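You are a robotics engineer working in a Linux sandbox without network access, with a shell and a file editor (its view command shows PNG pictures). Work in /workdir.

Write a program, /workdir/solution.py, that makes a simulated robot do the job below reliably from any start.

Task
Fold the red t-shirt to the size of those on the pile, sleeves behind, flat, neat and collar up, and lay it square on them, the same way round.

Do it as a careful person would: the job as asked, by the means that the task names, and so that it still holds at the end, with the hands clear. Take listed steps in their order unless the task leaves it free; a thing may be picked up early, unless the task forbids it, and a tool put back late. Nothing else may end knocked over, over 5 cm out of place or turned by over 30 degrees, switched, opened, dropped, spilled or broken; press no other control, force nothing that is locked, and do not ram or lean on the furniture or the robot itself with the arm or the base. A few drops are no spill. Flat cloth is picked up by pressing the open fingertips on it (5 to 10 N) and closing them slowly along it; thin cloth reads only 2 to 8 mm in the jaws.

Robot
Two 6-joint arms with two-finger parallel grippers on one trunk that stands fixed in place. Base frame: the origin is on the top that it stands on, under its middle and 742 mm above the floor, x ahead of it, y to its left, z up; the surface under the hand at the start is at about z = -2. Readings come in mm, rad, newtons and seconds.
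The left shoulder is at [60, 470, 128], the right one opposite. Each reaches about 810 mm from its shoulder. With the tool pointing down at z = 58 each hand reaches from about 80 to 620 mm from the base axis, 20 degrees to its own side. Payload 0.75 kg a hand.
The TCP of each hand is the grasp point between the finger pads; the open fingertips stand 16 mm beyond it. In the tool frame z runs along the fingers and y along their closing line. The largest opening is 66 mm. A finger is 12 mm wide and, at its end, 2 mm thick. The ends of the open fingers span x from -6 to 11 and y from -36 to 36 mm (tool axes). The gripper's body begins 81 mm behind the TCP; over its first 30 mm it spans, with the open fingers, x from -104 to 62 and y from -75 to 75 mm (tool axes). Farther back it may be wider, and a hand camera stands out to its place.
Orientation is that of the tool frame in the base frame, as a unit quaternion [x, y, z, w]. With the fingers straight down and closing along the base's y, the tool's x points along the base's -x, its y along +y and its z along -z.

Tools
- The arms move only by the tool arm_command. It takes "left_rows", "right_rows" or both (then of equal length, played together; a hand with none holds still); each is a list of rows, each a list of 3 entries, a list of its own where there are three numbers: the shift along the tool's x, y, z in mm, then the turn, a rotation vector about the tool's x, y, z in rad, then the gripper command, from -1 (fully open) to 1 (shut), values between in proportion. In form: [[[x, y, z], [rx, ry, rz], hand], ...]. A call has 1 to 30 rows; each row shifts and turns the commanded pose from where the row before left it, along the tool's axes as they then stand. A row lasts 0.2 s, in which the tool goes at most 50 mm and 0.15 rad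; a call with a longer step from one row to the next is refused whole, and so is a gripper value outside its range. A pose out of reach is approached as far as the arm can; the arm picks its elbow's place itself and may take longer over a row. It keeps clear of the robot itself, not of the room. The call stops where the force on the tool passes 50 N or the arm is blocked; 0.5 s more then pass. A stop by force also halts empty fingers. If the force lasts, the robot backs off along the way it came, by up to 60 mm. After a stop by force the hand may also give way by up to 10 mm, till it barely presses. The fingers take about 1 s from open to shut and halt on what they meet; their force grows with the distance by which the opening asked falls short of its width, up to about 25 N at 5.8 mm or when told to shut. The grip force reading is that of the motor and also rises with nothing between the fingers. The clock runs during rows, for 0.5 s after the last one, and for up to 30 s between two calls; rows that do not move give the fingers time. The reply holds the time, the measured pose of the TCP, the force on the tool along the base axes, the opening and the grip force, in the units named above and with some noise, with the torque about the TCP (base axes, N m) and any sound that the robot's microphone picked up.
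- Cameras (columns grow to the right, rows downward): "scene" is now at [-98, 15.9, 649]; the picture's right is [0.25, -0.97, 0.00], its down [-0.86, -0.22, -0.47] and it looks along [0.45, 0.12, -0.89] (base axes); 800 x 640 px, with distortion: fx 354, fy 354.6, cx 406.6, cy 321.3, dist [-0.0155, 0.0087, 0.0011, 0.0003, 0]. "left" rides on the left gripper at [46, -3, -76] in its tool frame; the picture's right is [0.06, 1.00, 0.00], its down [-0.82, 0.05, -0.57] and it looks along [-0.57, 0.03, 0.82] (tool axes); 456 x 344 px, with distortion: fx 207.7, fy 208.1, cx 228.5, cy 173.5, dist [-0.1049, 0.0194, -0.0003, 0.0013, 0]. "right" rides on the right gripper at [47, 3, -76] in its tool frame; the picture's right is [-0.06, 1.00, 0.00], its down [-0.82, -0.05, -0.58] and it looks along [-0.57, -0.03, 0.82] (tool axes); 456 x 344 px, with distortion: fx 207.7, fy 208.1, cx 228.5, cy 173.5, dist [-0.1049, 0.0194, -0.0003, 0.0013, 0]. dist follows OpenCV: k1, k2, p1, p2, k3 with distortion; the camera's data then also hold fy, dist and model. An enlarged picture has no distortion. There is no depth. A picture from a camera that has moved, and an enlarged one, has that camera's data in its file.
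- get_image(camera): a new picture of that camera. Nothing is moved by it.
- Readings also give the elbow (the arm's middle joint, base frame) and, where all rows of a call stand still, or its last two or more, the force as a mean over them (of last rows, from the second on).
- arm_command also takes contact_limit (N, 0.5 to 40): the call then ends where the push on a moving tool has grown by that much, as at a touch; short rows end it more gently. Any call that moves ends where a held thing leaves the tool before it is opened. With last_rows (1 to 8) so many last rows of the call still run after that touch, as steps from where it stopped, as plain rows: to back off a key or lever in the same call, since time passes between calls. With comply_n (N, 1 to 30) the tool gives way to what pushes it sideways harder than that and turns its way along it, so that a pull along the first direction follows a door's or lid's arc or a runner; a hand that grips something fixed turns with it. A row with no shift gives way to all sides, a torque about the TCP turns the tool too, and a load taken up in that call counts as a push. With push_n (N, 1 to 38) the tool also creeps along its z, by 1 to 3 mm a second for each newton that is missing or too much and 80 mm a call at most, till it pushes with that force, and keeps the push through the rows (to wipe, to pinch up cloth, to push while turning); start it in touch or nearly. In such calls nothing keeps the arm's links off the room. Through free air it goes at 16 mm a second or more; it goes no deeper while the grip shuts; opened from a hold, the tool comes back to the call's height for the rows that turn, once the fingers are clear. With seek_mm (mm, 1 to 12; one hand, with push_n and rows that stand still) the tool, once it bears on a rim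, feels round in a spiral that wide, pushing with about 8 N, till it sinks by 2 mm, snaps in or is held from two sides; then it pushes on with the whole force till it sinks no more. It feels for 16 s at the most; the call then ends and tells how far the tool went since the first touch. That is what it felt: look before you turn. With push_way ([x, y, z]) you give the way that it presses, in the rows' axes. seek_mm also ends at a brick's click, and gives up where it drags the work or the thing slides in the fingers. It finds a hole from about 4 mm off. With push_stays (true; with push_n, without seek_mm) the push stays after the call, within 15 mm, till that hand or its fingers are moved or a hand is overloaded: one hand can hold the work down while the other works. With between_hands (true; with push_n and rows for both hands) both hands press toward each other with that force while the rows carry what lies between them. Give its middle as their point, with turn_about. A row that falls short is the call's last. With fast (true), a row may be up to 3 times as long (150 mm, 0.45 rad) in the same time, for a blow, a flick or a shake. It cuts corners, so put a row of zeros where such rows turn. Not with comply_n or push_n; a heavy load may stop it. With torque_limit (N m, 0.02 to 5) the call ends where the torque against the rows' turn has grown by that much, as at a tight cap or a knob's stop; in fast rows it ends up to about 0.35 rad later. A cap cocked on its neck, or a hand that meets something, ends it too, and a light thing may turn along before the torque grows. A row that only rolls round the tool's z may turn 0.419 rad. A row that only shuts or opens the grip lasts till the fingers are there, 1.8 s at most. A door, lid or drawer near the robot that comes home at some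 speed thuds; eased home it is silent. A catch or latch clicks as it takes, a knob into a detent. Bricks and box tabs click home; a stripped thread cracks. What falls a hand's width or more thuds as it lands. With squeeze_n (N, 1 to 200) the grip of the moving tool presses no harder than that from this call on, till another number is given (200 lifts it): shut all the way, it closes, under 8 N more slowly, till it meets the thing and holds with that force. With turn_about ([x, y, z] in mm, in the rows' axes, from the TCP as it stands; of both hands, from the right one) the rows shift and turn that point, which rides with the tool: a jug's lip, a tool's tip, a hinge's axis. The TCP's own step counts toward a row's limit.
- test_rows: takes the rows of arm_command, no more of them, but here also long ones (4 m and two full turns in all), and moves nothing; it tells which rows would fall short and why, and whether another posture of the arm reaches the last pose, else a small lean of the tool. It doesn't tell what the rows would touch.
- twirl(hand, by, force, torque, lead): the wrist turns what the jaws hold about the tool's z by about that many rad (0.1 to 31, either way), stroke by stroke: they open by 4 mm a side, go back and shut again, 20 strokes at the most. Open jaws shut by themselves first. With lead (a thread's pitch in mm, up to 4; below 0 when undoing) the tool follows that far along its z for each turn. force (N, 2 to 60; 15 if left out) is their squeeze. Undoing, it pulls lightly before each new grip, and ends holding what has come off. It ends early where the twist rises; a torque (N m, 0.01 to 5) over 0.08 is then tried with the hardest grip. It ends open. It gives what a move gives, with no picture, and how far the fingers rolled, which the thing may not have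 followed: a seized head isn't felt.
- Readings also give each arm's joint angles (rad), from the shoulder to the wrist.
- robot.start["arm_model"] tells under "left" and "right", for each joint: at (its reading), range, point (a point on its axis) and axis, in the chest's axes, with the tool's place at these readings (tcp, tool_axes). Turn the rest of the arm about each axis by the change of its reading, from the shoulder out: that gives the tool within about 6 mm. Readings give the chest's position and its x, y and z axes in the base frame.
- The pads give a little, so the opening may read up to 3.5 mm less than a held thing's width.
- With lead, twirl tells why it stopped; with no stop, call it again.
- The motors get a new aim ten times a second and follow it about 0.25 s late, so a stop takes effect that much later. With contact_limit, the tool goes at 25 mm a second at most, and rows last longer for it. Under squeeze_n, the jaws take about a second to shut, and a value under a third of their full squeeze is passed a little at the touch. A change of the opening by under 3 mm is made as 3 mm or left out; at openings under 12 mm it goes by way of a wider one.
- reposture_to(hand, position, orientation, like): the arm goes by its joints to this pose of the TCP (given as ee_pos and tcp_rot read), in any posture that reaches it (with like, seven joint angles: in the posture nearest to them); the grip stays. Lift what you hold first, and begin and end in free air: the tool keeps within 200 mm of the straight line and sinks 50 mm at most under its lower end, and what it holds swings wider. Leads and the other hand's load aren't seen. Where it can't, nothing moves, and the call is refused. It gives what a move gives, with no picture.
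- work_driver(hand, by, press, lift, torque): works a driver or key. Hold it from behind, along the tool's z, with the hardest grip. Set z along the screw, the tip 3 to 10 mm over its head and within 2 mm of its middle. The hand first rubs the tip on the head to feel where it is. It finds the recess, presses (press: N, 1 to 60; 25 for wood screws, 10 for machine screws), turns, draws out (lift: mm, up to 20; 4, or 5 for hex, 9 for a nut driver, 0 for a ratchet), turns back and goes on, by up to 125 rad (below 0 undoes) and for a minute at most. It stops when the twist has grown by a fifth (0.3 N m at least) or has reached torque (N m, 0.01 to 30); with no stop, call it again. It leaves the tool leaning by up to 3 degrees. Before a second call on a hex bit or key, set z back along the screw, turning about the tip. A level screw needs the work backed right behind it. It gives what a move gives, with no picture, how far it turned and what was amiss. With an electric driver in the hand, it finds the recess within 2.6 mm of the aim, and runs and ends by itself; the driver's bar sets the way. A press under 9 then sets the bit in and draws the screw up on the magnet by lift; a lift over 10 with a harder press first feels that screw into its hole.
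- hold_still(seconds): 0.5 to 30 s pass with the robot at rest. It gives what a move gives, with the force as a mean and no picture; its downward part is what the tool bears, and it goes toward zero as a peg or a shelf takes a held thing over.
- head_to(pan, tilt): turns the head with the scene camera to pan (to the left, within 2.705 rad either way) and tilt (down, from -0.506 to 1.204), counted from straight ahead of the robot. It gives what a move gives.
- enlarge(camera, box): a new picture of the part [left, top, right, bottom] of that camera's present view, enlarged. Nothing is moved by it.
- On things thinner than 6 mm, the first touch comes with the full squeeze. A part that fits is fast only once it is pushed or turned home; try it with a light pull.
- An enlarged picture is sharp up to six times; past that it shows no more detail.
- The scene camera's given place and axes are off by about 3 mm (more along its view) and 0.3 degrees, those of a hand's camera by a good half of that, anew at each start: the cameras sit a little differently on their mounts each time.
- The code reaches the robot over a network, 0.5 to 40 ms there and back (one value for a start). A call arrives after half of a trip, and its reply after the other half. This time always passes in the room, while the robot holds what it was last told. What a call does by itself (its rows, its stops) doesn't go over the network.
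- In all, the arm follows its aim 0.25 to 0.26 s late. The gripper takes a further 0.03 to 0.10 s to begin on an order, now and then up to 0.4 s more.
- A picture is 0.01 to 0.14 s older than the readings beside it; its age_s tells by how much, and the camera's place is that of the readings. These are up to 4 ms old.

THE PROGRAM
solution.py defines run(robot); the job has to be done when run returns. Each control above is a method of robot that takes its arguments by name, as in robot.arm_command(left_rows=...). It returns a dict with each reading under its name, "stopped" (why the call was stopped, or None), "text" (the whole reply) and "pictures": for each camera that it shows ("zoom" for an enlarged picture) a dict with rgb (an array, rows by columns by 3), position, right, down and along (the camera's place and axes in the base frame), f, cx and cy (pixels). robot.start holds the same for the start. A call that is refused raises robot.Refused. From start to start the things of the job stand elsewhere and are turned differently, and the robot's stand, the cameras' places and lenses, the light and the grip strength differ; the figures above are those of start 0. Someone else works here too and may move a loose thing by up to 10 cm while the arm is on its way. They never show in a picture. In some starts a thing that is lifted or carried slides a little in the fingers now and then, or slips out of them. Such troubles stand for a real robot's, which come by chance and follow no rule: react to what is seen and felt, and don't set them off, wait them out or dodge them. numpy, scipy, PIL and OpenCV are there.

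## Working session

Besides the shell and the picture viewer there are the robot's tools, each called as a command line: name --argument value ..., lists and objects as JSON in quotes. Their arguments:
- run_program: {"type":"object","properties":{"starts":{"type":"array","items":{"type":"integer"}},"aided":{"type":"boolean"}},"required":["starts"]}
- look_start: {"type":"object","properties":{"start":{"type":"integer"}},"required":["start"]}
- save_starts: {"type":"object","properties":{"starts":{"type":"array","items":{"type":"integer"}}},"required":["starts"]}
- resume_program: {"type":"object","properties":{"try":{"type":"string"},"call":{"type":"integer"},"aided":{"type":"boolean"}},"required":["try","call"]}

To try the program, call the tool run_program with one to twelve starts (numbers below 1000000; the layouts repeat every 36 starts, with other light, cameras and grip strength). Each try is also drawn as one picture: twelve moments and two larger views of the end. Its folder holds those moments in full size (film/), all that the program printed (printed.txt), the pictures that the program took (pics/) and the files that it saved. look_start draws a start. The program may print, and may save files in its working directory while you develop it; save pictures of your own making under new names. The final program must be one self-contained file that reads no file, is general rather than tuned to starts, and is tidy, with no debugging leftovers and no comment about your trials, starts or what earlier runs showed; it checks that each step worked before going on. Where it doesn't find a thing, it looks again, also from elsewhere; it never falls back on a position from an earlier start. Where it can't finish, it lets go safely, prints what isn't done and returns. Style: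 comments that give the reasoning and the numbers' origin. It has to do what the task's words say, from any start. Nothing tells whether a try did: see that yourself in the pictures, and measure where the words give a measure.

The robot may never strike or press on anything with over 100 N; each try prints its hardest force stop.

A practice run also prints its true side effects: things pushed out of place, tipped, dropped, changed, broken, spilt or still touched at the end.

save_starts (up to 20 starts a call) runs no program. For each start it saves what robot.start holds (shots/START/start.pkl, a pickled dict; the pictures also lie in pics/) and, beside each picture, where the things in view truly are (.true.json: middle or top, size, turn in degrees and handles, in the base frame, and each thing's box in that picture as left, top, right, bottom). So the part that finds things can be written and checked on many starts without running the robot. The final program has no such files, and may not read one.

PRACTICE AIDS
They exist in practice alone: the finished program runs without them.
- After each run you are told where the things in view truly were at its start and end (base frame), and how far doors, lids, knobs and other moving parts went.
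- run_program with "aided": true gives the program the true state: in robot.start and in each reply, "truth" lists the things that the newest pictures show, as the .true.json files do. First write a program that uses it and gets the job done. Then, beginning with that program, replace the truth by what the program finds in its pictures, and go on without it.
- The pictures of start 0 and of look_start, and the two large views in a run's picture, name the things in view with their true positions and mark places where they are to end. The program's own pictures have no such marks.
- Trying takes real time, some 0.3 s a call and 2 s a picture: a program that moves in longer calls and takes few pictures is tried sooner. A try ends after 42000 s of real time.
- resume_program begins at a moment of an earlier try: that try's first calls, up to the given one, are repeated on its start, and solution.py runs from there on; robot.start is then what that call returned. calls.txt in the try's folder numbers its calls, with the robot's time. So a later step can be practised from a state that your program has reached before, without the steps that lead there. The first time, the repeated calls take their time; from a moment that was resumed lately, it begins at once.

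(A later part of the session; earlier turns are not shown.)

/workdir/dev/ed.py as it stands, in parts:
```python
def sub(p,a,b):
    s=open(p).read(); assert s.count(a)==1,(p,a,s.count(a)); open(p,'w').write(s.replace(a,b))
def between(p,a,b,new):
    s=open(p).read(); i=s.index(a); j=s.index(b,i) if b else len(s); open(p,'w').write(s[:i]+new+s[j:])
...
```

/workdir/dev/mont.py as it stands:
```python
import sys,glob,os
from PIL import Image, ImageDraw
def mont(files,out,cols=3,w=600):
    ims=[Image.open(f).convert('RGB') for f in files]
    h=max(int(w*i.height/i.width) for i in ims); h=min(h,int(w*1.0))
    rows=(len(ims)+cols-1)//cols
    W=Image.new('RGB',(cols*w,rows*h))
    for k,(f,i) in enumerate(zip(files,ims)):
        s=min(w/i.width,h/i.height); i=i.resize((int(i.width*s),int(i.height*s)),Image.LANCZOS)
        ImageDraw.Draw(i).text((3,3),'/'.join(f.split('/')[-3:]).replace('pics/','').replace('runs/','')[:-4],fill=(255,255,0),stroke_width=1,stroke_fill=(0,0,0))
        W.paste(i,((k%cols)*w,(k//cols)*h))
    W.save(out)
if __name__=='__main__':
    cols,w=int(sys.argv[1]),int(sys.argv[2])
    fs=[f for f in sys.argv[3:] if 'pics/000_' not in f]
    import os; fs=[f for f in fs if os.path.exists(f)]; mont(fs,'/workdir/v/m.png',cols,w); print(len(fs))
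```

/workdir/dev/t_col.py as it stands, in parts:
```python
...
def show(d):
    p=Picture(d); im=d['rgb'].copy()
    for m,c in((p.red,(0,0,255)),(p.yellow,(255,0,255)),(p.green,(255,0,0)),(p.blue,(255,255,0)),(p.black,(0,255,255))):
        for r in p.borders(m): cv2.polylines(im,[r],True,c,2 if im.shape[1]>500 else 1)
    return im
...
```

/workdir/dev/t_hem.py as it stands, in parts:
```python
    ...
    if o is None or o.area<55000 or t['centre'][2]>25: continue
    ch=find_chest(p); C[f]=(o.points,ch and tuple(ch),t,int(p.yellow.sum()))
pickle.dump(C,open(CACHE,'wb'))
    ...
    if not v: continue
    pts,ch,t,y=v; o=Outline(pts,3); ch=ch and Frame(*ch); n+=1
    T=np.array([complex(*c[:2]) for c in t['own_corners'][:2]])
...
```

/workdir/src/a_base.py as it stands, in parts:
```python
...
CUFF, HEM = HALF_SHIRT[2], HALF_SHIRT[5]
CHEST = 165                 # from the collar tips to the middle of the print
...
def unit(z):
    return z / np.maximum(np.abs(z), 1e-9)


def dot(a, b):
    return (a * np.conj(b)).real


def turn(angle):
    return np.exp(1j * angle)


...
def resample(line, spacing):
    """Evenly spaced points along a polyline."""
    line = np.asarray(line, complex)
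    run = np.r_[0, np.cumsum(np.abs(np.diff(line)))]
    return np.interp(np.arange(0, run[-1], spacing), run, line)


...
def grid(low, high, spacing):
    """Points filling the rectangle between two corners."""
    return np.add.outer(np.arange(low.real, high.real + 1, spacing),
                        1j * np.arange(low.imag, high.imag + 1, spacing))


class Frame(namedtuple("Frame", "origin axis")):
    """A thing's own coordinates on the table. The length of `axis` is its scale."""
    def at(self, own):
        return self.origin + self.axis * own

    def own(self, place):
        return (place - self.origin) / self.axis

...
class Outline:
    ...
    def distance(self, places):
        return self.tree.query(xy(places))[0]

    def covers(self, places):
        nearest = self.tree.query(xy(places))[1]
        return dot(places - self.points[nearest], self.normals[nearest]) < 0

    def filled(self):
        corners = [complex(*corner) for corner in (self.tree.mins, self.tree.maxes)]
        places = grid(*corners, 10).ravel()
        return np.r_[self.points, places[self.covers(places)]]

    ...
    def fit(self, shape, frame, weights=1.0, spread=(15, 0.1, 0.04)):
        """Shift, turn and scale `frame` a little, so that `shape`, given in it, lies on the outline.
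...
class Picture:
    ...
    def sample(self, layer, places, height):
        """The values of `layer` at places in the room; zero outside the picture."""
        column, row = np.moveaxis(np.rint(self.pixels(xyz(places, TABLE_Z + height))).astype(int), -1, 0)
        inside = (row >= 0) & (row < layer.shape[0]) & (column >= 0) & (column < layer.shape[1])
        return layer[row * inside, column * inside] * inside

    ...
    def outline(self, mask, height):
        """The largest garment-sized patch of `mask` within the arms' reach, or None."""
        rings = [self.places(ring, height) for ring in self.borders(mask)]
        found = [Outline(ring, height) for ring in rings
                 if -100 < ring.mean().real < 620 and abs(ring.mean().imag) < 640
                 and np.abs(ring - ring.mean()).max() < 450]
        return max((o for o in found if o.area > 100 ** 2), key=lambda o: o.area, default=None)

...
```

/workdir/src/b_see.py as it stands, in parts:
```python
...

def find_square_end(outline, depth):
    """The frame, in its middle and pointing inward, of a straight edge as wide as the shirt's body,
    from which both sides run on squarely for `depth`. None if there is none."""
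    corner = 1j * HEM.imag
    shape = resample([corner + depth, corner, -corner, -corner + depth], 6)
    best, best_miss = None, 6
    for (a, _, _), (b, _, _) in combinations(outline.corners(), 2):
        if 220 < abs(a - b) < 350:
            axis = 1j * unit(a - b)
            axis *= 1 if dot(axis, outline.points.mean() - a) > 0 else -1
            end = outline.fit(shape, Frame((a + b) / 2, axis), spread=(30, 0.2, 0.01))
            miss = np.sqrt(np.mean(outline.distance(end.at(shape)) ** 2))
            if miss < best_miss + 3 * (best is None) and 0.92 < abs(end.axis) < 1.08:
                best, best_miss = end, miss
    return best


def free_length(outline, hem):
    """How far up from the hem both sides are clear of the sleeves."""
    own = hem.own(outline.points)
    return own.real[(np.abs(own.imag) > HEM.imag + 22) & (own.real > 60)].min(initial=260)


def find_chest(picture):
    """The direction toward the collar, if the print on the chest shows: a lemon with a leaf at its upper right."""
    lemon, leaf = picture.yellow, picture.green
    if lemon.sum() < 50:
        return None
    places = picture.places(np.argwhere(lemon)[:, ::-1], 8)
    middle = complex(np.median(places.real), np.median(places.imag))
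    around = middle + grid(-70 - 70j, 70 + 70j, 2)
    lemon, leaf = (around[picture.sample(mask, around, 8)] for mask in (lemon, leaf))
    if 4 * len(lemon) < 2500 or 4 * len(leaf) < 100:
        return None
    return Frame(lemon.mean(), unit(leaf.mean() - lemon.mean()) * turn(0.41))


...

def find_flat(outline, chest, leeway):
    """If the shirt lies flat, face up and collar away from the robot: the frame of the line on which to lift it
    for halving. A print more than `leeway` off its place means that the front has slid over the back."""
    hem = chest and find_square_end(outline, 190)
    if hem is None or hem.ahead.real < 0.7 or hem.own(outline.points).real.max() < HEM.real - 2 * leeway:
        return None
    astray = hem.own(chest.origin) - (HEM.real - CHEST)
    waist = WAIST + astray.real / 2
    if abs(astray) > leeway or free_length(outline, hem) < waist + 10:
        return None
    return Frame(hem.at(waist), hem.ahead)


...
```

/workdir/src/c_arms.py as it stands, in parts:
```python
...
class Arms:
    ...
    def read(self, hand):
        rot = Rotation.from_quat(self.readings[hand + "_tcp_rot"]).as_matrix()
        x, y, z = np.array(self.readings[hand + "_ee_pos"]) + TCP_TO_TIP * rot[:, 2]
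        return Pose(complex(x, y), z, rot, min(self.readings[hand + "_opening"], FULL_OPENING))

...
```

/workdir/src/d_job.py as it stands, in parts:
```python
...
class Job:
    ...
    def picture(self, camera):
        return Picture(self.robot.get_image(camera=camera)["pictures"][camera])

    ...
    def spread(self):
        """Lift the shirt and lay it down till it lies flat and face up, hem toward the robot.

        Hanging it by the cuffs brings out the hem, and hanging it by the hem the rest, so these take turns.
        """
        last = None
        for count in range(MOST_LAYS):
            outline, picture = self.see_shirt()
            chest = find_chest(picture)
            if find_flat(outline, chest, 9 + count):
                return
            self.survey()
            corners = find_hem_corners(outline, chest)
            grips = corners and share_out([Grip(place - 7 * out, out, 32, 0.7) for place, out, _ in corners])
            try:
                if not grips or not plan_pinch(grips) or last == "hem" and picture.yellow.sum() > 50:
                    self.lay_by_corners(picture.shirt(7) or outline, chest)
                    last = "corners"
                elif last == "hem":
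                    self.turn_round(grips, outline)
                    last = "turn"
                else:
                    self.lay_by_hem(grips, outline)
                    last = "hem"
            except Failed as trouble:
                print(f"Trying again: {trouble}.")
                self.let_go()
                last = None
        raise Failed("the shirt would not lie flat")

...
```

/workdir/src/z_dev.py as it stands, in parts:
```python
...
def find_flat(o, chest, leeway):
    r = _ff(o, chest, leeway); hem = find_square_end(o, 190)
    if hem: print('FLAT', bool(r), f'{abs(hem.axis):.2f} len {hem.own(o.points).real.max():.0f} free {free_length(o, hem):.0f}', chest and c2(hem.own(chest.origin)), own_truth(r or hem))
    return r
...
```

View /workdir/v/m.png

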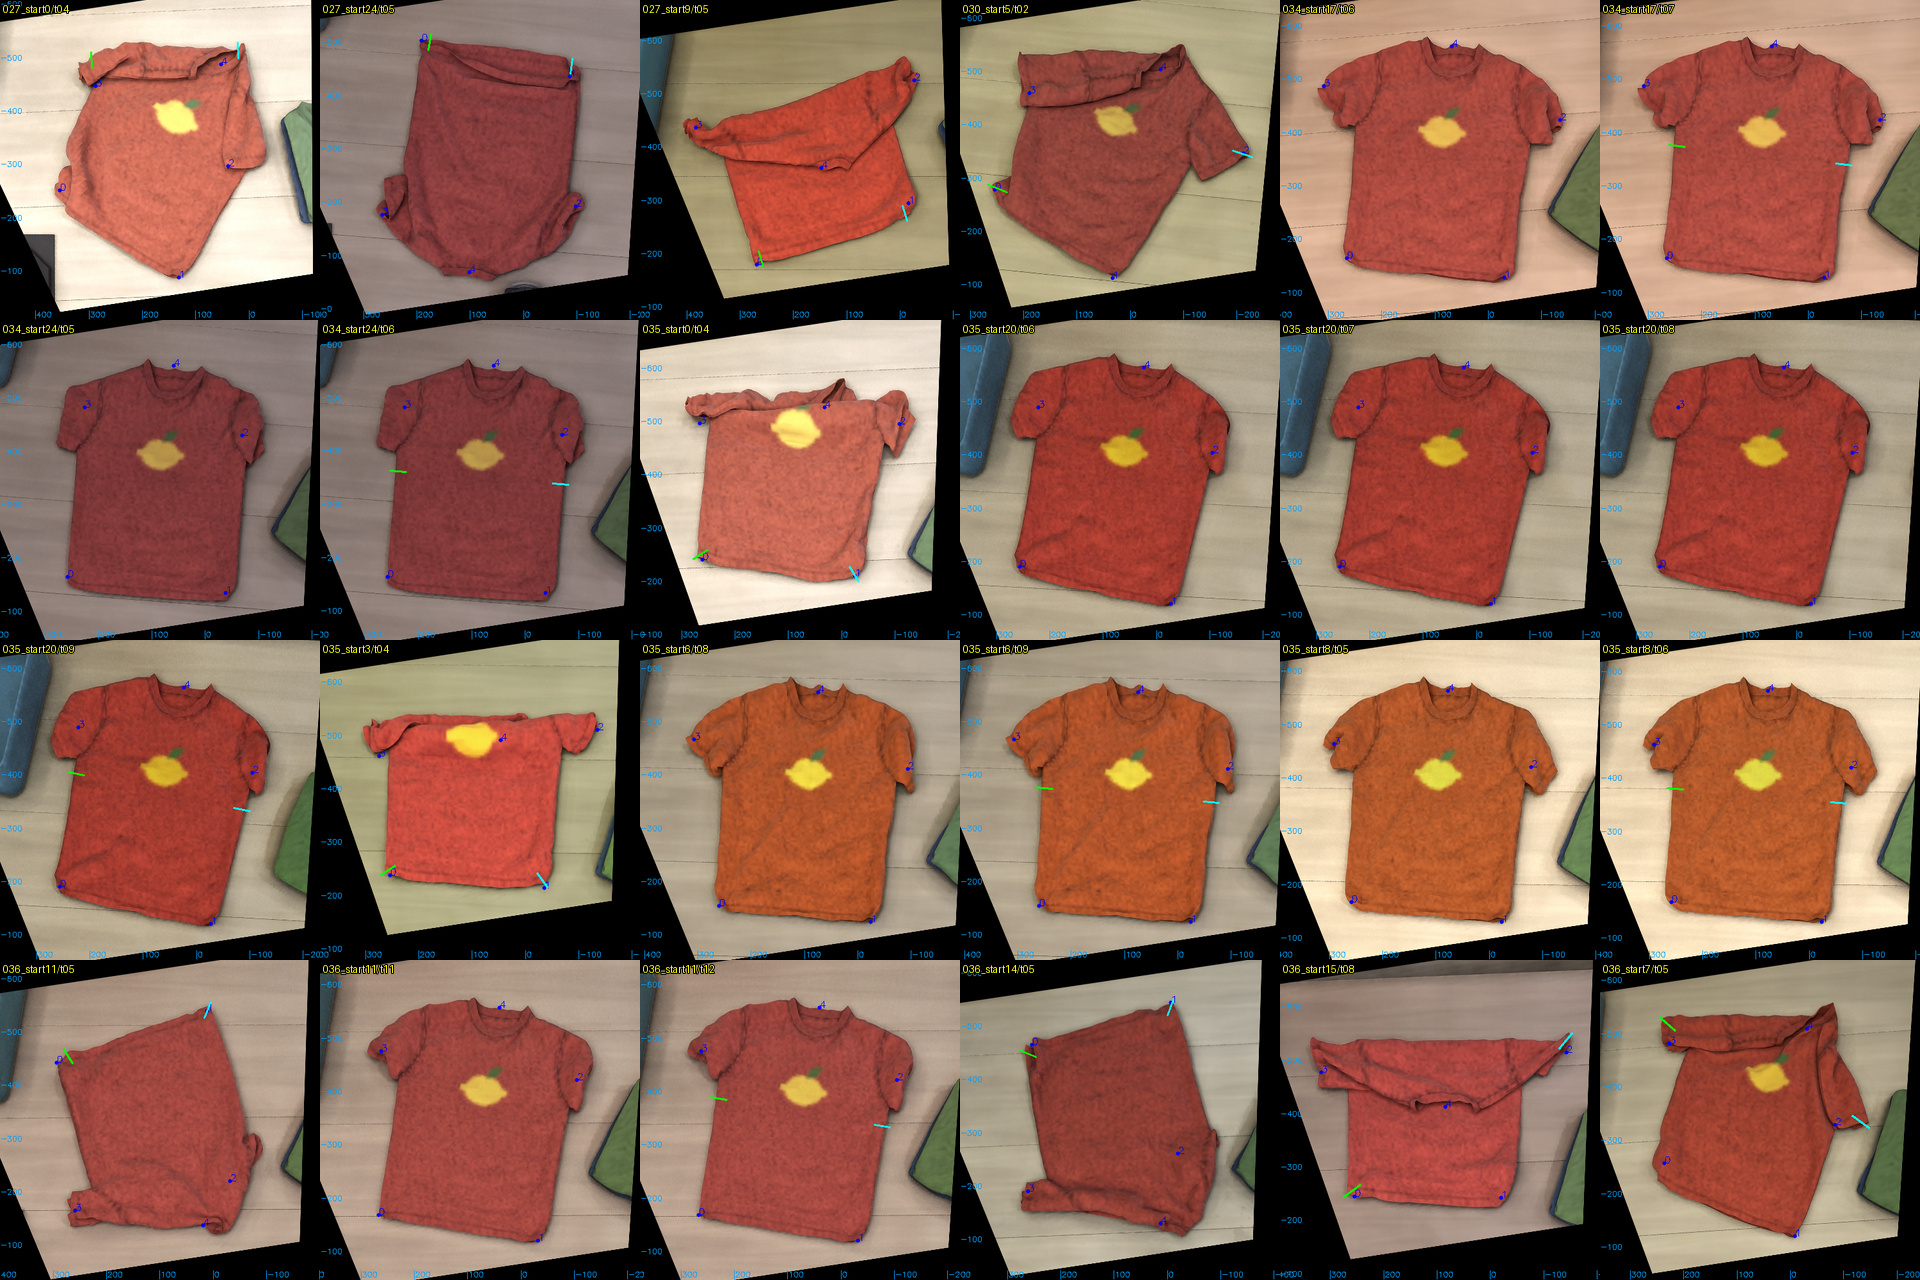

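```bash
cd /workdir && cat dev/ed.py && python3 - <<'E'
exec(open('dev/ed.py').read())
between(B,'def find_square_end','def free_length','''def find_square_end(outline, chest, depth):
    """The frame, in its middle and pointing inward, of a straight edge as wide as the shirt's body, from which
    both sides run on squarely for `depth`, and which lies below the chest if that shows. None if there is none."""
    corner = 1j * HEM.imag
    shape = resample([corner + depth, corner, -corner, -corner + depth], 6)
    best, best_miss = None, 9
    for (a, _, _), (b, _, _) in combinations(outline.corners(), 2):
        if 220 < abs(a - b) < 350:
            axis = 1j * unit(a - b)
            axis *= 1 if dot(axis, outline.points.mean() - a) > 0 else -1
            end = outline.fit(shape, Frame((a + b) / 2, axis), spread=(30, 0.2, 0.01))
            miss = np.sqrt(np.mean(outline.distance(end.at(shape)) ** 2))
            below_chest = not chest or abs(end.own(chest.origin) - (HEM.real - CHEST)) < 70
            if miss < best_miss and 0.92 < abs(end.axis) < 1.08 and below_chest:
                best, best_miss = end, miss
    return best


''')
between(B,'def find_chest','def find_flat','''def find_chest(outline, picture):
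    """The frame of the print on the chest, pointing to the collar, or None if it doesn't show.

    It is a lemon with a leaf at its upper right. If the leaf is hidden: most of the shirt lies below the print.
    """
    places = outline.filled(3)
    lemon = places[picture.sample(picture.yellow, places, 8)]
    if 9 * len(lemon) < 1000:
        return None
    around = lemon.mean() + grid(-70 - 70j, 70 + 70j, 2).ravel()
    leaf = around[picture.sample(picture.green, around, 8) & outline.covers(around)]
    if 4 * len(leaf) < 100:
        return Frame(lemon.mean(), unit(lemon.mean() - places.mean()))
    return Frame(lemon.mean(), unit(leaf.mean() - lemon.mean()) * turn(0.41))


def find_hem_corners(outline, chest):
    """(place, outward direction) of both corners of the hem, if it lies open:
    those of a square end, or the ends of a straight edge below the chest."""
    sides = np.array([1j, -1j])
    hem = find_square_end(outline, chest, 130)
    if hem:
        return [(outline.points[np.abs(outline.points - hem.at(side * HEM.imag + 30 * (side - 1))).argmin()],
                 hem.ahead * unit(side - 1)) for side in sides]
    corners = [(place, outward) for place, outward, bend in outline.corners() if bend > 0.9]
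    if not (chest and corners):
        return None
    expected = chest.at(CHEST - HEM.real + sides * HEM.imag)
    found = [min(corners, key=lambda corner: abs(corner[0] - place)) for place in expected]
    places = np.array([place for place, _ in found])
    straight = 275 < abs(places[0] - places[1]) < 340 and outline.distance(resample(places, 10)).max() < 30
    return found if straight and np.abs(places - expected).max() < 90 else None


''')
sub(B,'find_square_end(outline, 190)','find_square_end(outline, chest, 190)')
sub(B,'chest = find_chest(picture)','chest = find_chest(outline, picture)')
sub(J,'chest = find_chest(picture)','chest = find_chest(outline, picture)')
sub(J,'for place, out, _ in corners])','for place, out in corners])')
sub(A,'''    def filled(self):
        corners = [complex(*corner) for corner in (self.tree.mins, self.tree.maxes)]
        places = grid(*corners, 10).ravel()''','''    def filled(self, spacing=10):
        corners = [complex(*corner) for corner in (self.tree.mins, self.tree.maxes)]
        places = grid(*corners, spacing).ravel()''')
sub(Z,'find_square_end(o, 190)','find_square_end(o, chest, 190)'); sub(Z,'find_chest(p)','find_chest(o, p)')
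E
sed -i 's/ch=find_chest(p); C\[f\]=(o.points,/ch=find_chest(o,p); C[f]=(o.__dict__,/; s/o=Outline(pts,3);/o=Outline.__new__(Outline); o.__dict__=pts;/' dev/t_hem.py; rm /tmp/hemcache.pkl; time python3 dev/t_hem.py
```

```text
def sub(p,a,b):
    s=open(p).read(); assert s.count(a)==1,(p,a,s.count(a)); open(p,'w').write(s.replace(a,b))
def between(p,a,b,new):
    s=open(p).read(); i=s.index(a); j=s.index(b,i) if b else len(s); open(p,'w').write(s[:i]+new+s[j:])
A,B,C,J,Z=['/workdir/src/'+f for f in ('a_base.py','b_see.py','c_arms.py','d_job.py','z_dev.py')]
384 good 175 bad 14 miss 3
BAD 027_start0/t09:36 027_start8/t04:33 027_start8/t05:62 027_start8/t06:69 027_start8/t07:74 027_start8/t08:78 028_start14/t04:37c 035_start31/t05:412 035_start31/t06:432 036_start11/t09:56c 036_start12/t06:441 036_start12/t09:81c 036_start31/t08:57c 036_start7/t05:33c
MISS 027_start0/t02 036_start12/t04 036_start12/t05
real	0m42.147s
user	0m42.107s
sys	0m0.316s
```

```bash
cd /workdir && python3 dev/mont.py 6 320 $(cat /tmp/bad.txt) $(cat /tmp/miss.txt) runs/036_start11/t{06,07,08,10}.png runs/036_start14/t{07,08,09}.png
```

```text
24
```

View /workdir/v/m.png

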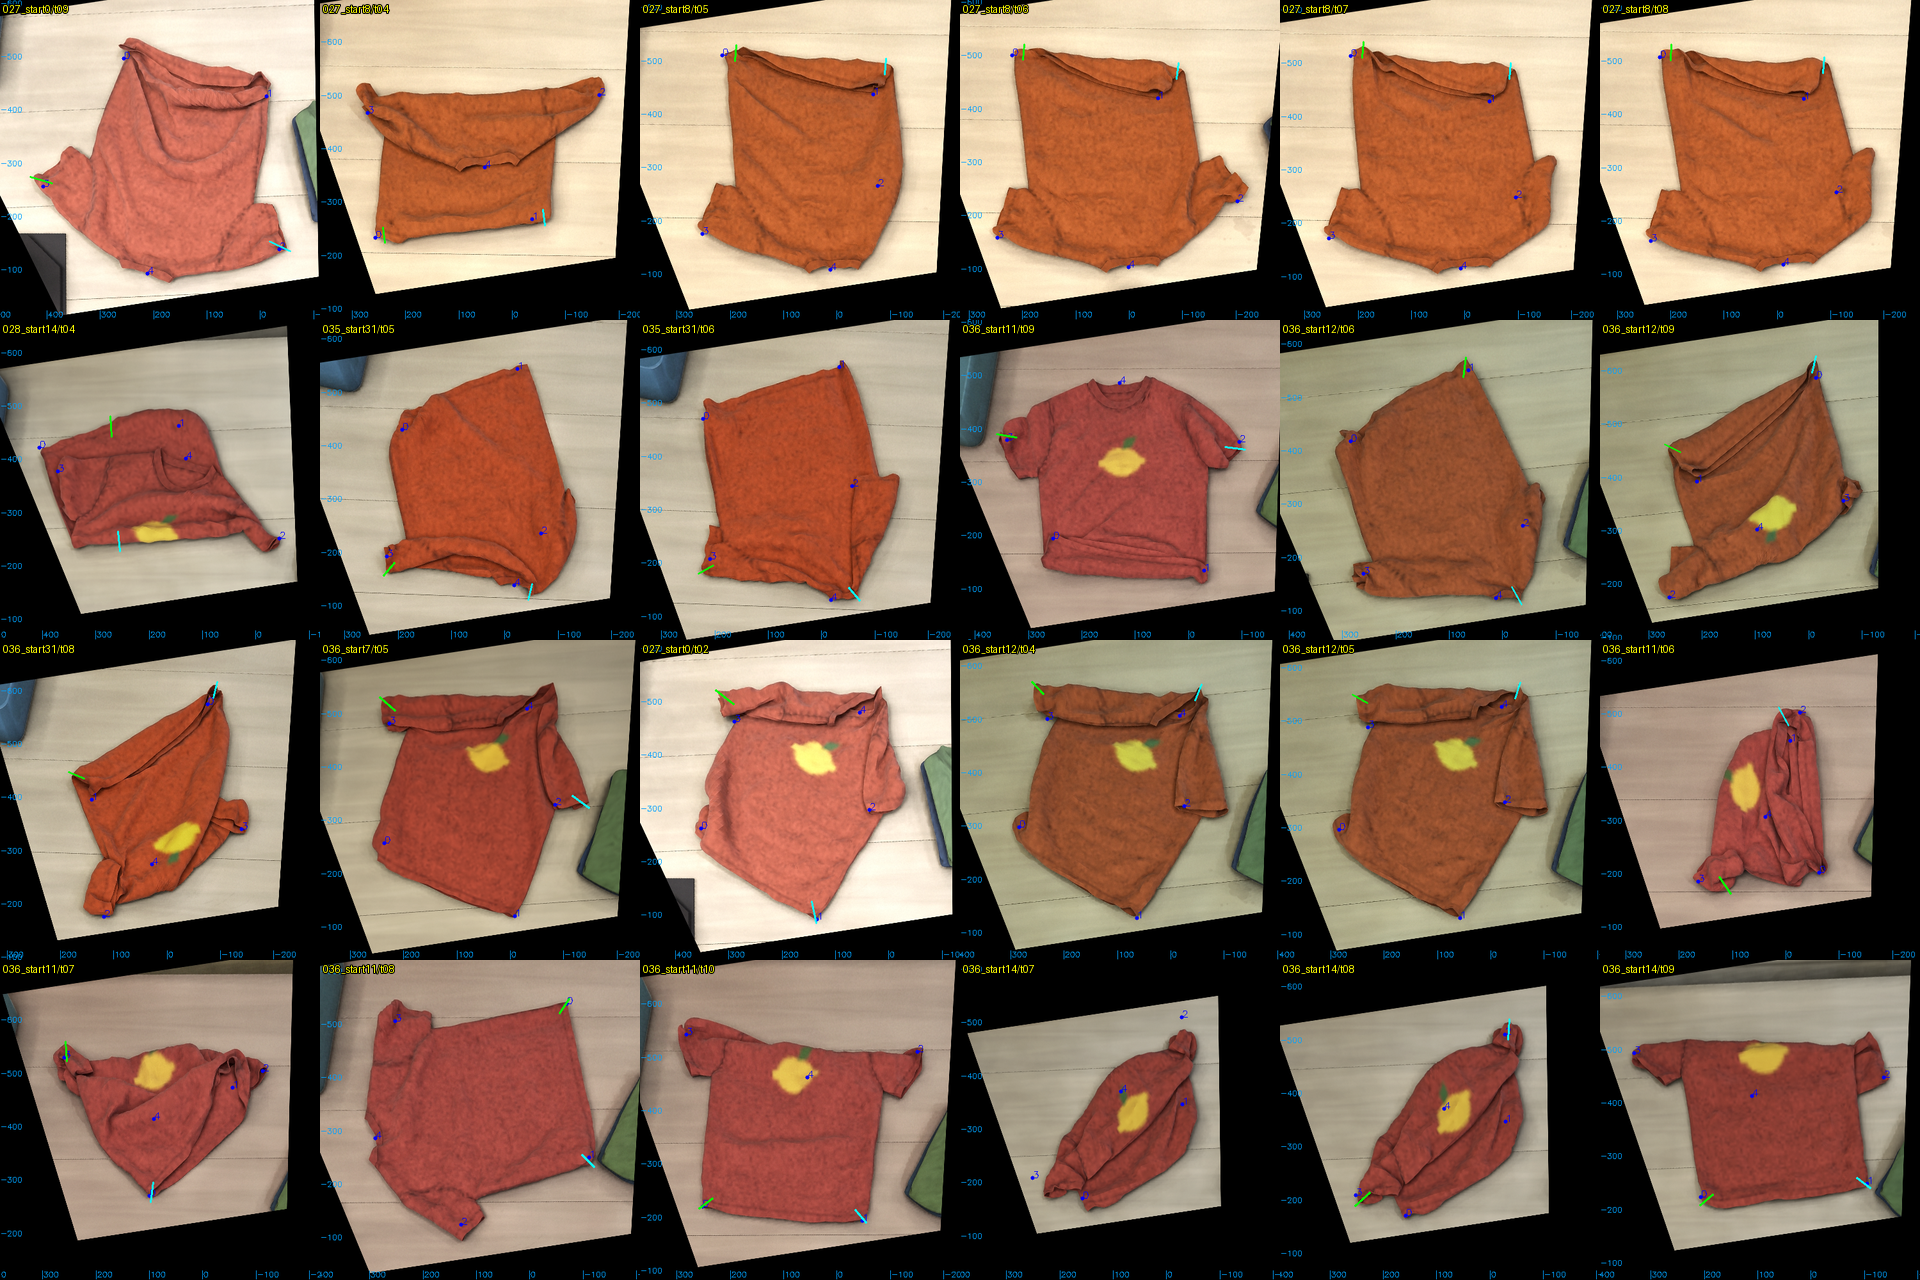

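```bash
cd /workdir && F=""; for s in 1 2 7 10 11 14; do F="$F $(ls runs/036_start$s/p??.png | head -8)"; done; python3 dev/mont.py 8 245 $F; for s in 1 2 7 10 11 14; do echo == $s; grep -E "^(HALF|HANG|PACK)" runs/036_start$s/log.txt | cut -c1-190; done
```

```text
42
== 1
HALF (-19,-2) 1 (59,1) ['(195,150)-3', '(180,-157)-2', '(85,-194)-5', '(114,210)-5', '(214,-17)0'] collar (226,-3) hem-sh 5
HANG ['(-98,92)392 o2.2', '(-102,-88)379 o2.8'] ['(-90,-91)348', '(-77,-35)137', '(-189,37)72', '(-44,-30)290', '(-151,-97)285']
PACK P2 t08 (4,-2) -0 234x172 col 4 L52 W19 E41 B0 J71 S54 C16 V54 | mean 19 top 62 (75,49)40 (41,22)38 (-33,1)34 (19,9)65 (110,-5)52 green (-1,-1)
PACK P3 t09 (-8,-7) -16 238x150 col 10 L67 W108 E221 B40 J267 S190 C40 V38 | mean 18 top 59 (75,53)39 (21,37)36 (-62,32)34 (27,3)56 (107,-24)52 green (-1,-1)
PACK P4 t10 (-1,-14) -7 244x197 col 4 L89 W80 E151 B0 J66 S65 C16 V27 | mean 16 top 47 (75,47)41 (33,-3)37 (-41,-6)34 (25,-19)54 (100,-17)65 green (-1,-1)
PACK P0 t11 (6,-9) -4 247x184 col 8 L103 W29 E99 B0 J70 S66 C32 V45 | mean 17 top 51 (67,46)36 (45,10)36 (-42,2)34 (30,-18)55 (108,-11)67 green (-1,-2)
PACK P0 t12 (5,-5) -2 253x178 col -0 L125 W6 E95 B0 J79 S86 C0 V36 | mean 17 top 51 (62,50)37 (36,32)36 (-50,7)34 (29,-14)53 (109,-2)68 green (-1,-2)
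== 2
HALF (-15,6) 3 (56,-2) ['(195,155)0', '(199,-144)5', '(84,-180)0', '(104,202)0', '(210,-11)5'] collar (225,-8) hem-sh 1
HANG ['(-98,83)396 o3.6', '(-99,-83)377 o2.9'] ['(-90,-77)353', '(-107,-20)139', '(-139,91)73', '(-42,-31)307', '(-145,-68)271']
PACK P3 t14 (-27,-2) -15 211x161 col -10 L14 W100 E214 B116 J200 S95 C40 V61 | mean 12 top 46 (60,48)46 (36,38)41 (-46,68)40 (14,35)50 (72,-32)59 green (3,0)
PACK P4 t15 (-33,-4) -13 225x203 col -8 L41 W71 E231 B101 J65 S47 C32 V39 | mean 9 top 44 (56,41)49 (24,2)41 (-60,36)39 (8,7)55 (69,-24)49 green (4,1)
PACK P1 t16 (-38,4) -12 238x192 col -8 L94 W25 E267 B88 J125 S74 C32 V35 | mean 9 top 44 (59,41)47 (8,26)41 (-80,74)36 (4,6)57 (66,-25)54 green (3,1)
PACK P0 t17 (-33,6) -9 233x182 col 14 L80 W11 E223 B66 J38 S63 C56 V51 | mean 10 top 41 (66,44)48 (24,42)39 (-57,76)36 (12,-17)56 (71,-18)42 green (4,0)
PACK P0 t18 (-9,-5) -0 227x182 col 0 L46 W10 E60 B0 J111 S44 C0 V53 | mean 11 top 40 (62,48)47 (36,39)39 (-47,63)37 (37,-17)58 (94,-9)41 green (4,0)
PACK P0 t19 (-1,3) 3 230x171 col 12 L53 W57 E65 B40 J126 S45 C48 V56 | mean 12 top 40 (74,49)38 (54,39)39 (-35,83)36 (47,-17)55 (105,-1)41 green (3,1)
PACK P0 t20 (3,-1) -1 222x179 col -0 L22 W25 E31 B0 J167 S28 C0 V51 | mean 12 top 40 (77,44)38 (50,38)39 (-29,72)37 (45,-23)59 (106,-7)42 green (3,1)
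== 7
HALF (-23,3) 1 (58,-7) ['(201,147)-5', '(195,-161)-2', '(94,-175)-8', '(120,149)-6', '(212,-10)-4'] collar (227,-7) hem-sh 4
HANG ['(-98,84)393 o3.6', '(-99,-81)383 o3.6'] ['(-79,-93)382', '(-103,-27)129', '(-141,56)72', '(-55,-23)356', '(-135,-86)288']
PACK P4 t10 (-24,-6) -11 216x199 col 26 L56 W75 E205 B98 J55 S71 C104 V39 | mean 11 top 47 (81,64)37 (28,-9)33 (-28,-10)31 (3,-19)36 (81,-5)42 green (7,1)
PACK P1 t11 (-24,-4) -8 219x185 col 12 L43 W20 E173 B85 J120 S85 C48 V28 | mean 11 top 49 (82,66)39 (14,25)32 (-74,39)30 (16,-26)40 (80,-3)44 green (7,1)
PACK P2 t12 (-25,-1) -7 229x180 col 8 L1 W0 E151 B40 J58 S90 C32 V28 | mean 10 top 48 (82,66)36 (19,28)32 (-70,49)29 (13,-18)40 (83,-4)46 green (7,1)
PACK P0 t13 (-24,0) -4 226x171 col 10 L14 W40 E130 B58 J60 S85 C40 V43 | mean 12 top 47 (83,65)39 (34,35)31 (-56,53)29 (19,-34)44 (87,6)35 green (8,1)
PACK P0 t14 (-1,1) 1 217x170 col 16 L47 W43 E31 B0 J111 S75 C64 V37 | mean 13 top 48 (95,74)41 (53,29)31 (-35,50)30 (40,-29)41 (103,20)35 green (8,1)
PACK P0 t15 (-1,0) 1 224x170 col 12 L21 W45 E30 B0 J88 S75 C48 V43 | mean 12 top 48 (97,72)43 (54,26)32 (-35,50)30 (39,-30)42 (103,16)35 green (8,1)
PACK P0 t16 (1,2) 1 219x170 col 10 L41 W44 E36 B0 J123 S59 C40 V43 | mean 12 top 47 (98,71)41 (58,24)32 (-28,53)30 (39,-32)43 (104,18)35 green (8,1)
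== 10
HALF (-14,1) 1 (63,5) ['(199,157)-2', '(196,-157)0', '(116,-178)-2', '(103,158)1', '(219,-6)0'] collar (232,3) hem-sh -1
HANG ['(-100,92)394 o3.2', '(-98,-90)389 o2.4'] ['(-93,-91)339', '(-102,-46)132', '(-157,39)67', '(-67,-3)314', '(-139,-99)289']
PACK P3 t09 (-16,-19) -8 215x162 col 26 L40 W106 E189 B0 J132 S151 C104 V43 | mean 14 top 42 (67,34)42 (39,35)38 (-26,50)38 (-21,-9)53 (81,-21)40 green (-1,3)
PACK P4 t10 (-20,-17) -5 242x201 col 16 L68 W50 E150 B36 J40 S76 C64 V42 | mean 10 top 47 (64,36)48 (25,-7)39 (-44,19)39 (6,-44)49 (85,-7)50 green (-1,4)
PACK P1 t11 (-20,-12) -2 237x182 col -6 L51 W24 E120 B30 J84 S67 C24 V48 | mean 12 top 48 (62,34)48 (9,31)39 (-69,47)35 (5,-40)47 (85,-4)44 green (-1,4)
PACK P0 t12 (-16,-7) -0 233x172 col 4 L29 W61 E79 B31 J81 S28 C16 V39 | mean 12 top 50 (60,35)41 (24,31)38 (-36,58)37 (6,-42)50 (89,7)42 green (-1,3)
PACK P0 t13 (-7,-3) 1 239x171 col 8 L45 W64 E60 B0 J73 S42 C32 V46 | mean 13 top 51 (74,42)43 (33,35)38 (-22,62)36 (24,-28)50 (98,18)41 green (-1,3)
PACK P0 t14 (-8,-0) 1 256x180 col -2 L113 W28 E92 B0 J66 S44 C8 V39 | mean 11 top 50 (84,48)43 (27,35)38 (-19,54)36 (24,-35)48 (106,18)44 green (-0,3)
PACK P0 t15 (-4,-0) 1 261x182 col 6 L131 W20 E88 B0 J81 S42 C24 V48 | mean 11 top 52 (93,48)47 (23,35)38 (-19,54)36 (29,-34)48 (112,18)44 green (-0,3)
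== 11
HALF (-27,-2) 1 (59,2) ['(198,149)2', '(189,-160)-6', '(111,-171)-7', '(102,197)3', '(220,-6)-6'] collar (228,-0) hem-sh -3
HANG ['(-98,89)391 o3.2', '(-95,-87)378 o1.7'] ['(-96,-87)354', '(-94,-15)121', '(-151,60)71', '(-67,-8)282', '(-133,-88)282']
PACK P4 t14 (-35,-10) -10 223x192 col 16 L3 W57 E209 B107 J114 S37 C64 V40 | mean 13 top 48 (64,46)50 (2,15)34 (-48,-4)32 (-14,-27)55 (70,-21)44 green (5,-1)
PACK P1 t15 (-46,-2) -8 238x180 col 14 L63 W8 E262 B127 J69 S82 C56 V42 | mean 10 top 41 (63,48)48 (-24,44)33 (-77,38)29 (-14,-23)56 (64,-17)41 green (5,-1)
PACK P2 t16 (-47,-0) -9 244x180 col 16 L86 W7 E281 B104 J73 S86 C64 V58 | mean 9 top 41 (61,44)47 (-36,58)33 (-81,55)27 (-13,-22)56 (67,-17)44 green (5,-1)
PACK P0 t17 (-39,-2) -6 239x173 col -8 L61 W21 E218 B85 J90 S61 C32 V44 | mean 11 top 41 (62,44)47 (-16,60)34 (-61,57)30 (-12,-30)58 (71,-18)44 green (5,-0)
PACK P0 t18 (-15,0) -4 235x181 col 22 L42 W12 E103 B0 J37 S71 C88 V49 | mean 12 top 45 (86,56)41 (6,45)33 (-36,51)31 (19,-23)54 (101,-2)35 green (6,-1)
PACK P0 t19 (-5,2) -2 227x167 col -6 L11 W43 E46 B0 J56 S60 C24 V52 | mean 14 top 54 (93,56)43 (16,65)34 (-25,61)31 (36,-18)49 (110,0)35 green (6,-1)
PACK rel t20 (-4,2) -3 226x174 col 16 L7 W14 E36 B0 J58 S48 C64 V54 | mean 14 top 52 (92,51)37 (16,62)34 (-24,59)32 (36,-20)48 (111,-3)34 green (6,-2)
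PACK free t21 (-5,2) -1 228x174 col 2 L15 W17 E30 B0 J61 S40 C8 V54 | mean 11 top 42 (94,48)34 (16,62)33 (-24,59)32 (36,-22)46 (115,-11)34 green (6,-2)
PACK free t25 (-5,2) -1 228x174 col -8 L16 W17 E31 B0 J49 S43 C32 V48 | mean 11 top 42 (93,46)34 (15,62)34 (-26,59)32 (34,-22)46 (113,-13)34 green (3,-2)
== 14
HALF (-20,-2) -1 (59,-7) ['(204,152)-5', '(183,-158)-3', '(99,-176)-6', '(117,164)-6', '(216,-10)-5'] collar (228,-11) hem-sh -1
HANG ['(-100,83)393 o3.5', '(-95,-87)385 o2.2'] ['(-85,-72)317', '(-47,-21)152', '(-130,19)67', '(-44,0)260', '(-120,-91)300']
PACK P3 t15 (-30,5) -7 215x146 col 6 L36 W131 E175 B102 J113 S156 C24 V54 | mean 15 top 43 (53,11)47 (27,60)35 (-10,59)33 (-0,25)46 (82,-10)45 green (11,0)
PACK P4 t16 (-36,-9) -5 241x197 col 10 L72 W73 E210 B13 J78 S51 C40 V37 | mean 9 top 41 (54,9)35 (7,9)35 (-29,17)34 (-18,-30)47 (90,-1)43 green (11,0)
PACK P1 t17 (-38,-1) -4 243x181 col 2 L80 W9 E217 B66 J82 S82 C8 V42 | mean 12 top 43 (51,8)40 (2,40)35 (-37,58)33 (-13,-14)39 (82,7)36 green (11,0)
PACK P0 t18 (-34,0) -6 238x179 col 2 L58 W1 E200 B46 J77 S66 C8 V53 | mean 12 top 43 (53,11)38 (2,42)39 (-21,54)34 (2,6)39 (84,1)42 green (11,0)
PACK P0 t19 (-5,-4) -1 234x176 col 18 L36 W13 E47 B0 J80 S70 C72 V51 | mean 14 top 43 (79,13)36 (26,45)38 (3,52)34 (27,1)40 (111,6)42 green (12,-1)
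PACK P0 t20 (-4,5) -2 232x163 col 28 L31 W64 E67 B0 J121 S37 C112 V59 | mean 15 top 42 (84,15)36 (42,49)35 (6,57)34 (33,-3)43 (114,13)40 green (11,-0)
PACK P0 t21 (-5,-6) 0 237x182 col 18 L51 W14 E45 B0 J81 S67 C72 V52 | mean 13 top 42 (87,15)35 (35,36)34 (3,44)34 (34,0)41 (115,15)39 green (12,-1)
PACK rel t22 (-6,-6) -0 235x186 col 12 L44 W27 E46 B0 J81 S61 C48 V61 | mean 12 top 37 (88,14)35 (34,35)35 (4,42)34 (34,-1)41 (116,13)35 green (12,-1)
PACK free t23 (-7,-6) 1 237x187 col 14 L51 W30 E56 B0 J84 S62 C56 V53 | mean 10 top 32 (87,14)35 (34,35)34 (4,42)32 (33,1)38 (119,8)35 green (12,-1)
PACK free t26 (-7,-6) 1 232x187 col 26 L30 W33 E48 B0 J77 S53 C104 V63 | mean 10 top 33 (87,13)35 (34,34)34 (4,41)33 (33,-0)38 (119,7)35 None
```

View /workdir/v/m.png

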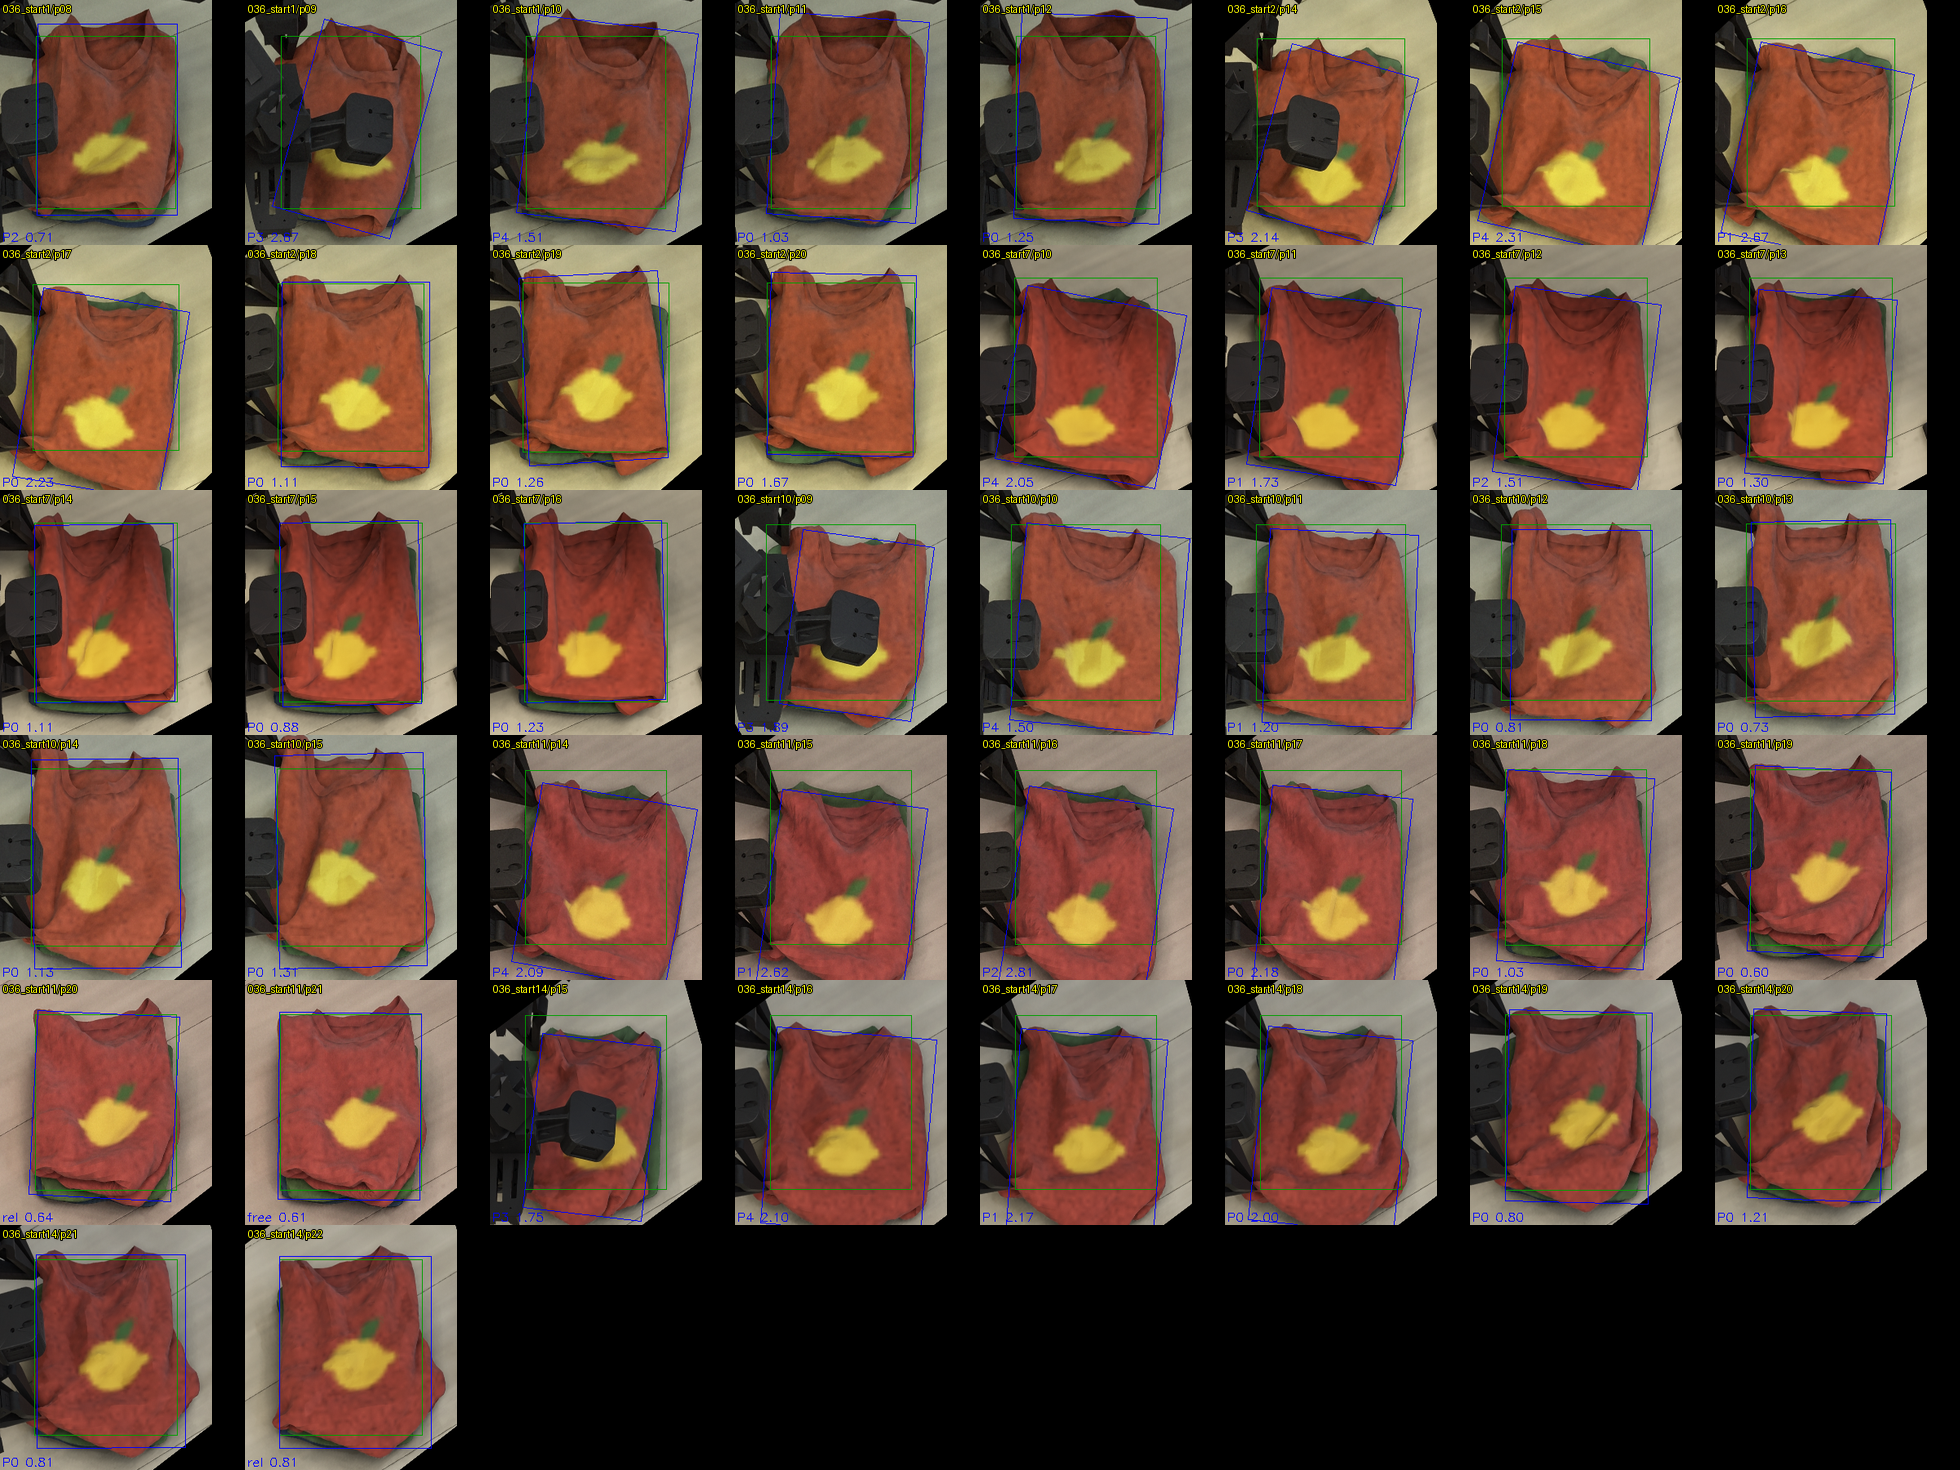

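```bash
cd /workdir && ls runs/036_start11 | tr '\n' ' ' | cut -c1-1500; python3 dev/mont.py 4 456 runs/036_start11/s?_left.png runs/036_start14/s?_left.png runs/036_start11/t25.png runs/036_start14/t26.png runs/036_start7/t09.png runs/036_start14/t14.png
```

```text
calls.txt film film.png h01.png h02.png h03.png h04.png h05.png h06.png h07.png h08.png h09.png h10.png h11.png h12.png h13.png h14.png h15.png h16.png h17.png h18.png h19.png h20.png h21.png h22.png h23.png h24.png h25.png h26.png h27.png h28.png h29.png h30.png h31.png h32.png h33.png h34.png h35.png h36.png h37.png h38.png h39.png h40.png h41.png h42.png h43.png h44.png h45.png h46.png h47.png h48.png h49.png h50.png h51.png h52.png h53.png log.txt p14.pkl p14.png p15.pkl p15.png p16.pkl p16.png p17.pkl p17.png p18.pkl p18.png p19.pkl p19.png p20.pkl p20.png p21.pkl p21.png p25.pkl p25.png pics printed.txt sa_left.png sb_left.png solution.py t01.pkl t01.png t02.pkl t02.png t03.pkl t03.png t04.pkl t04.png t05.pkl t05.png t06.pkl t06.png t07.pkl t07.png t08.pkl t08.png t09.pkl t09.png t10.pkl t10.png t11.pkl t11.png t12.pkl t12.png t13.pkl t13.png t14.pkl t14.png t15.pkl t15.png t16.pkl t16.png t17.pkl t17.png t18.pkl t18.png t19.pkl t19.png t20.pkl t20.png t21.pkl t21.png t22.pkl t22.png t23.pkl t23.png t24.pkl t24.png t25.pkl t25.png 
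8
```

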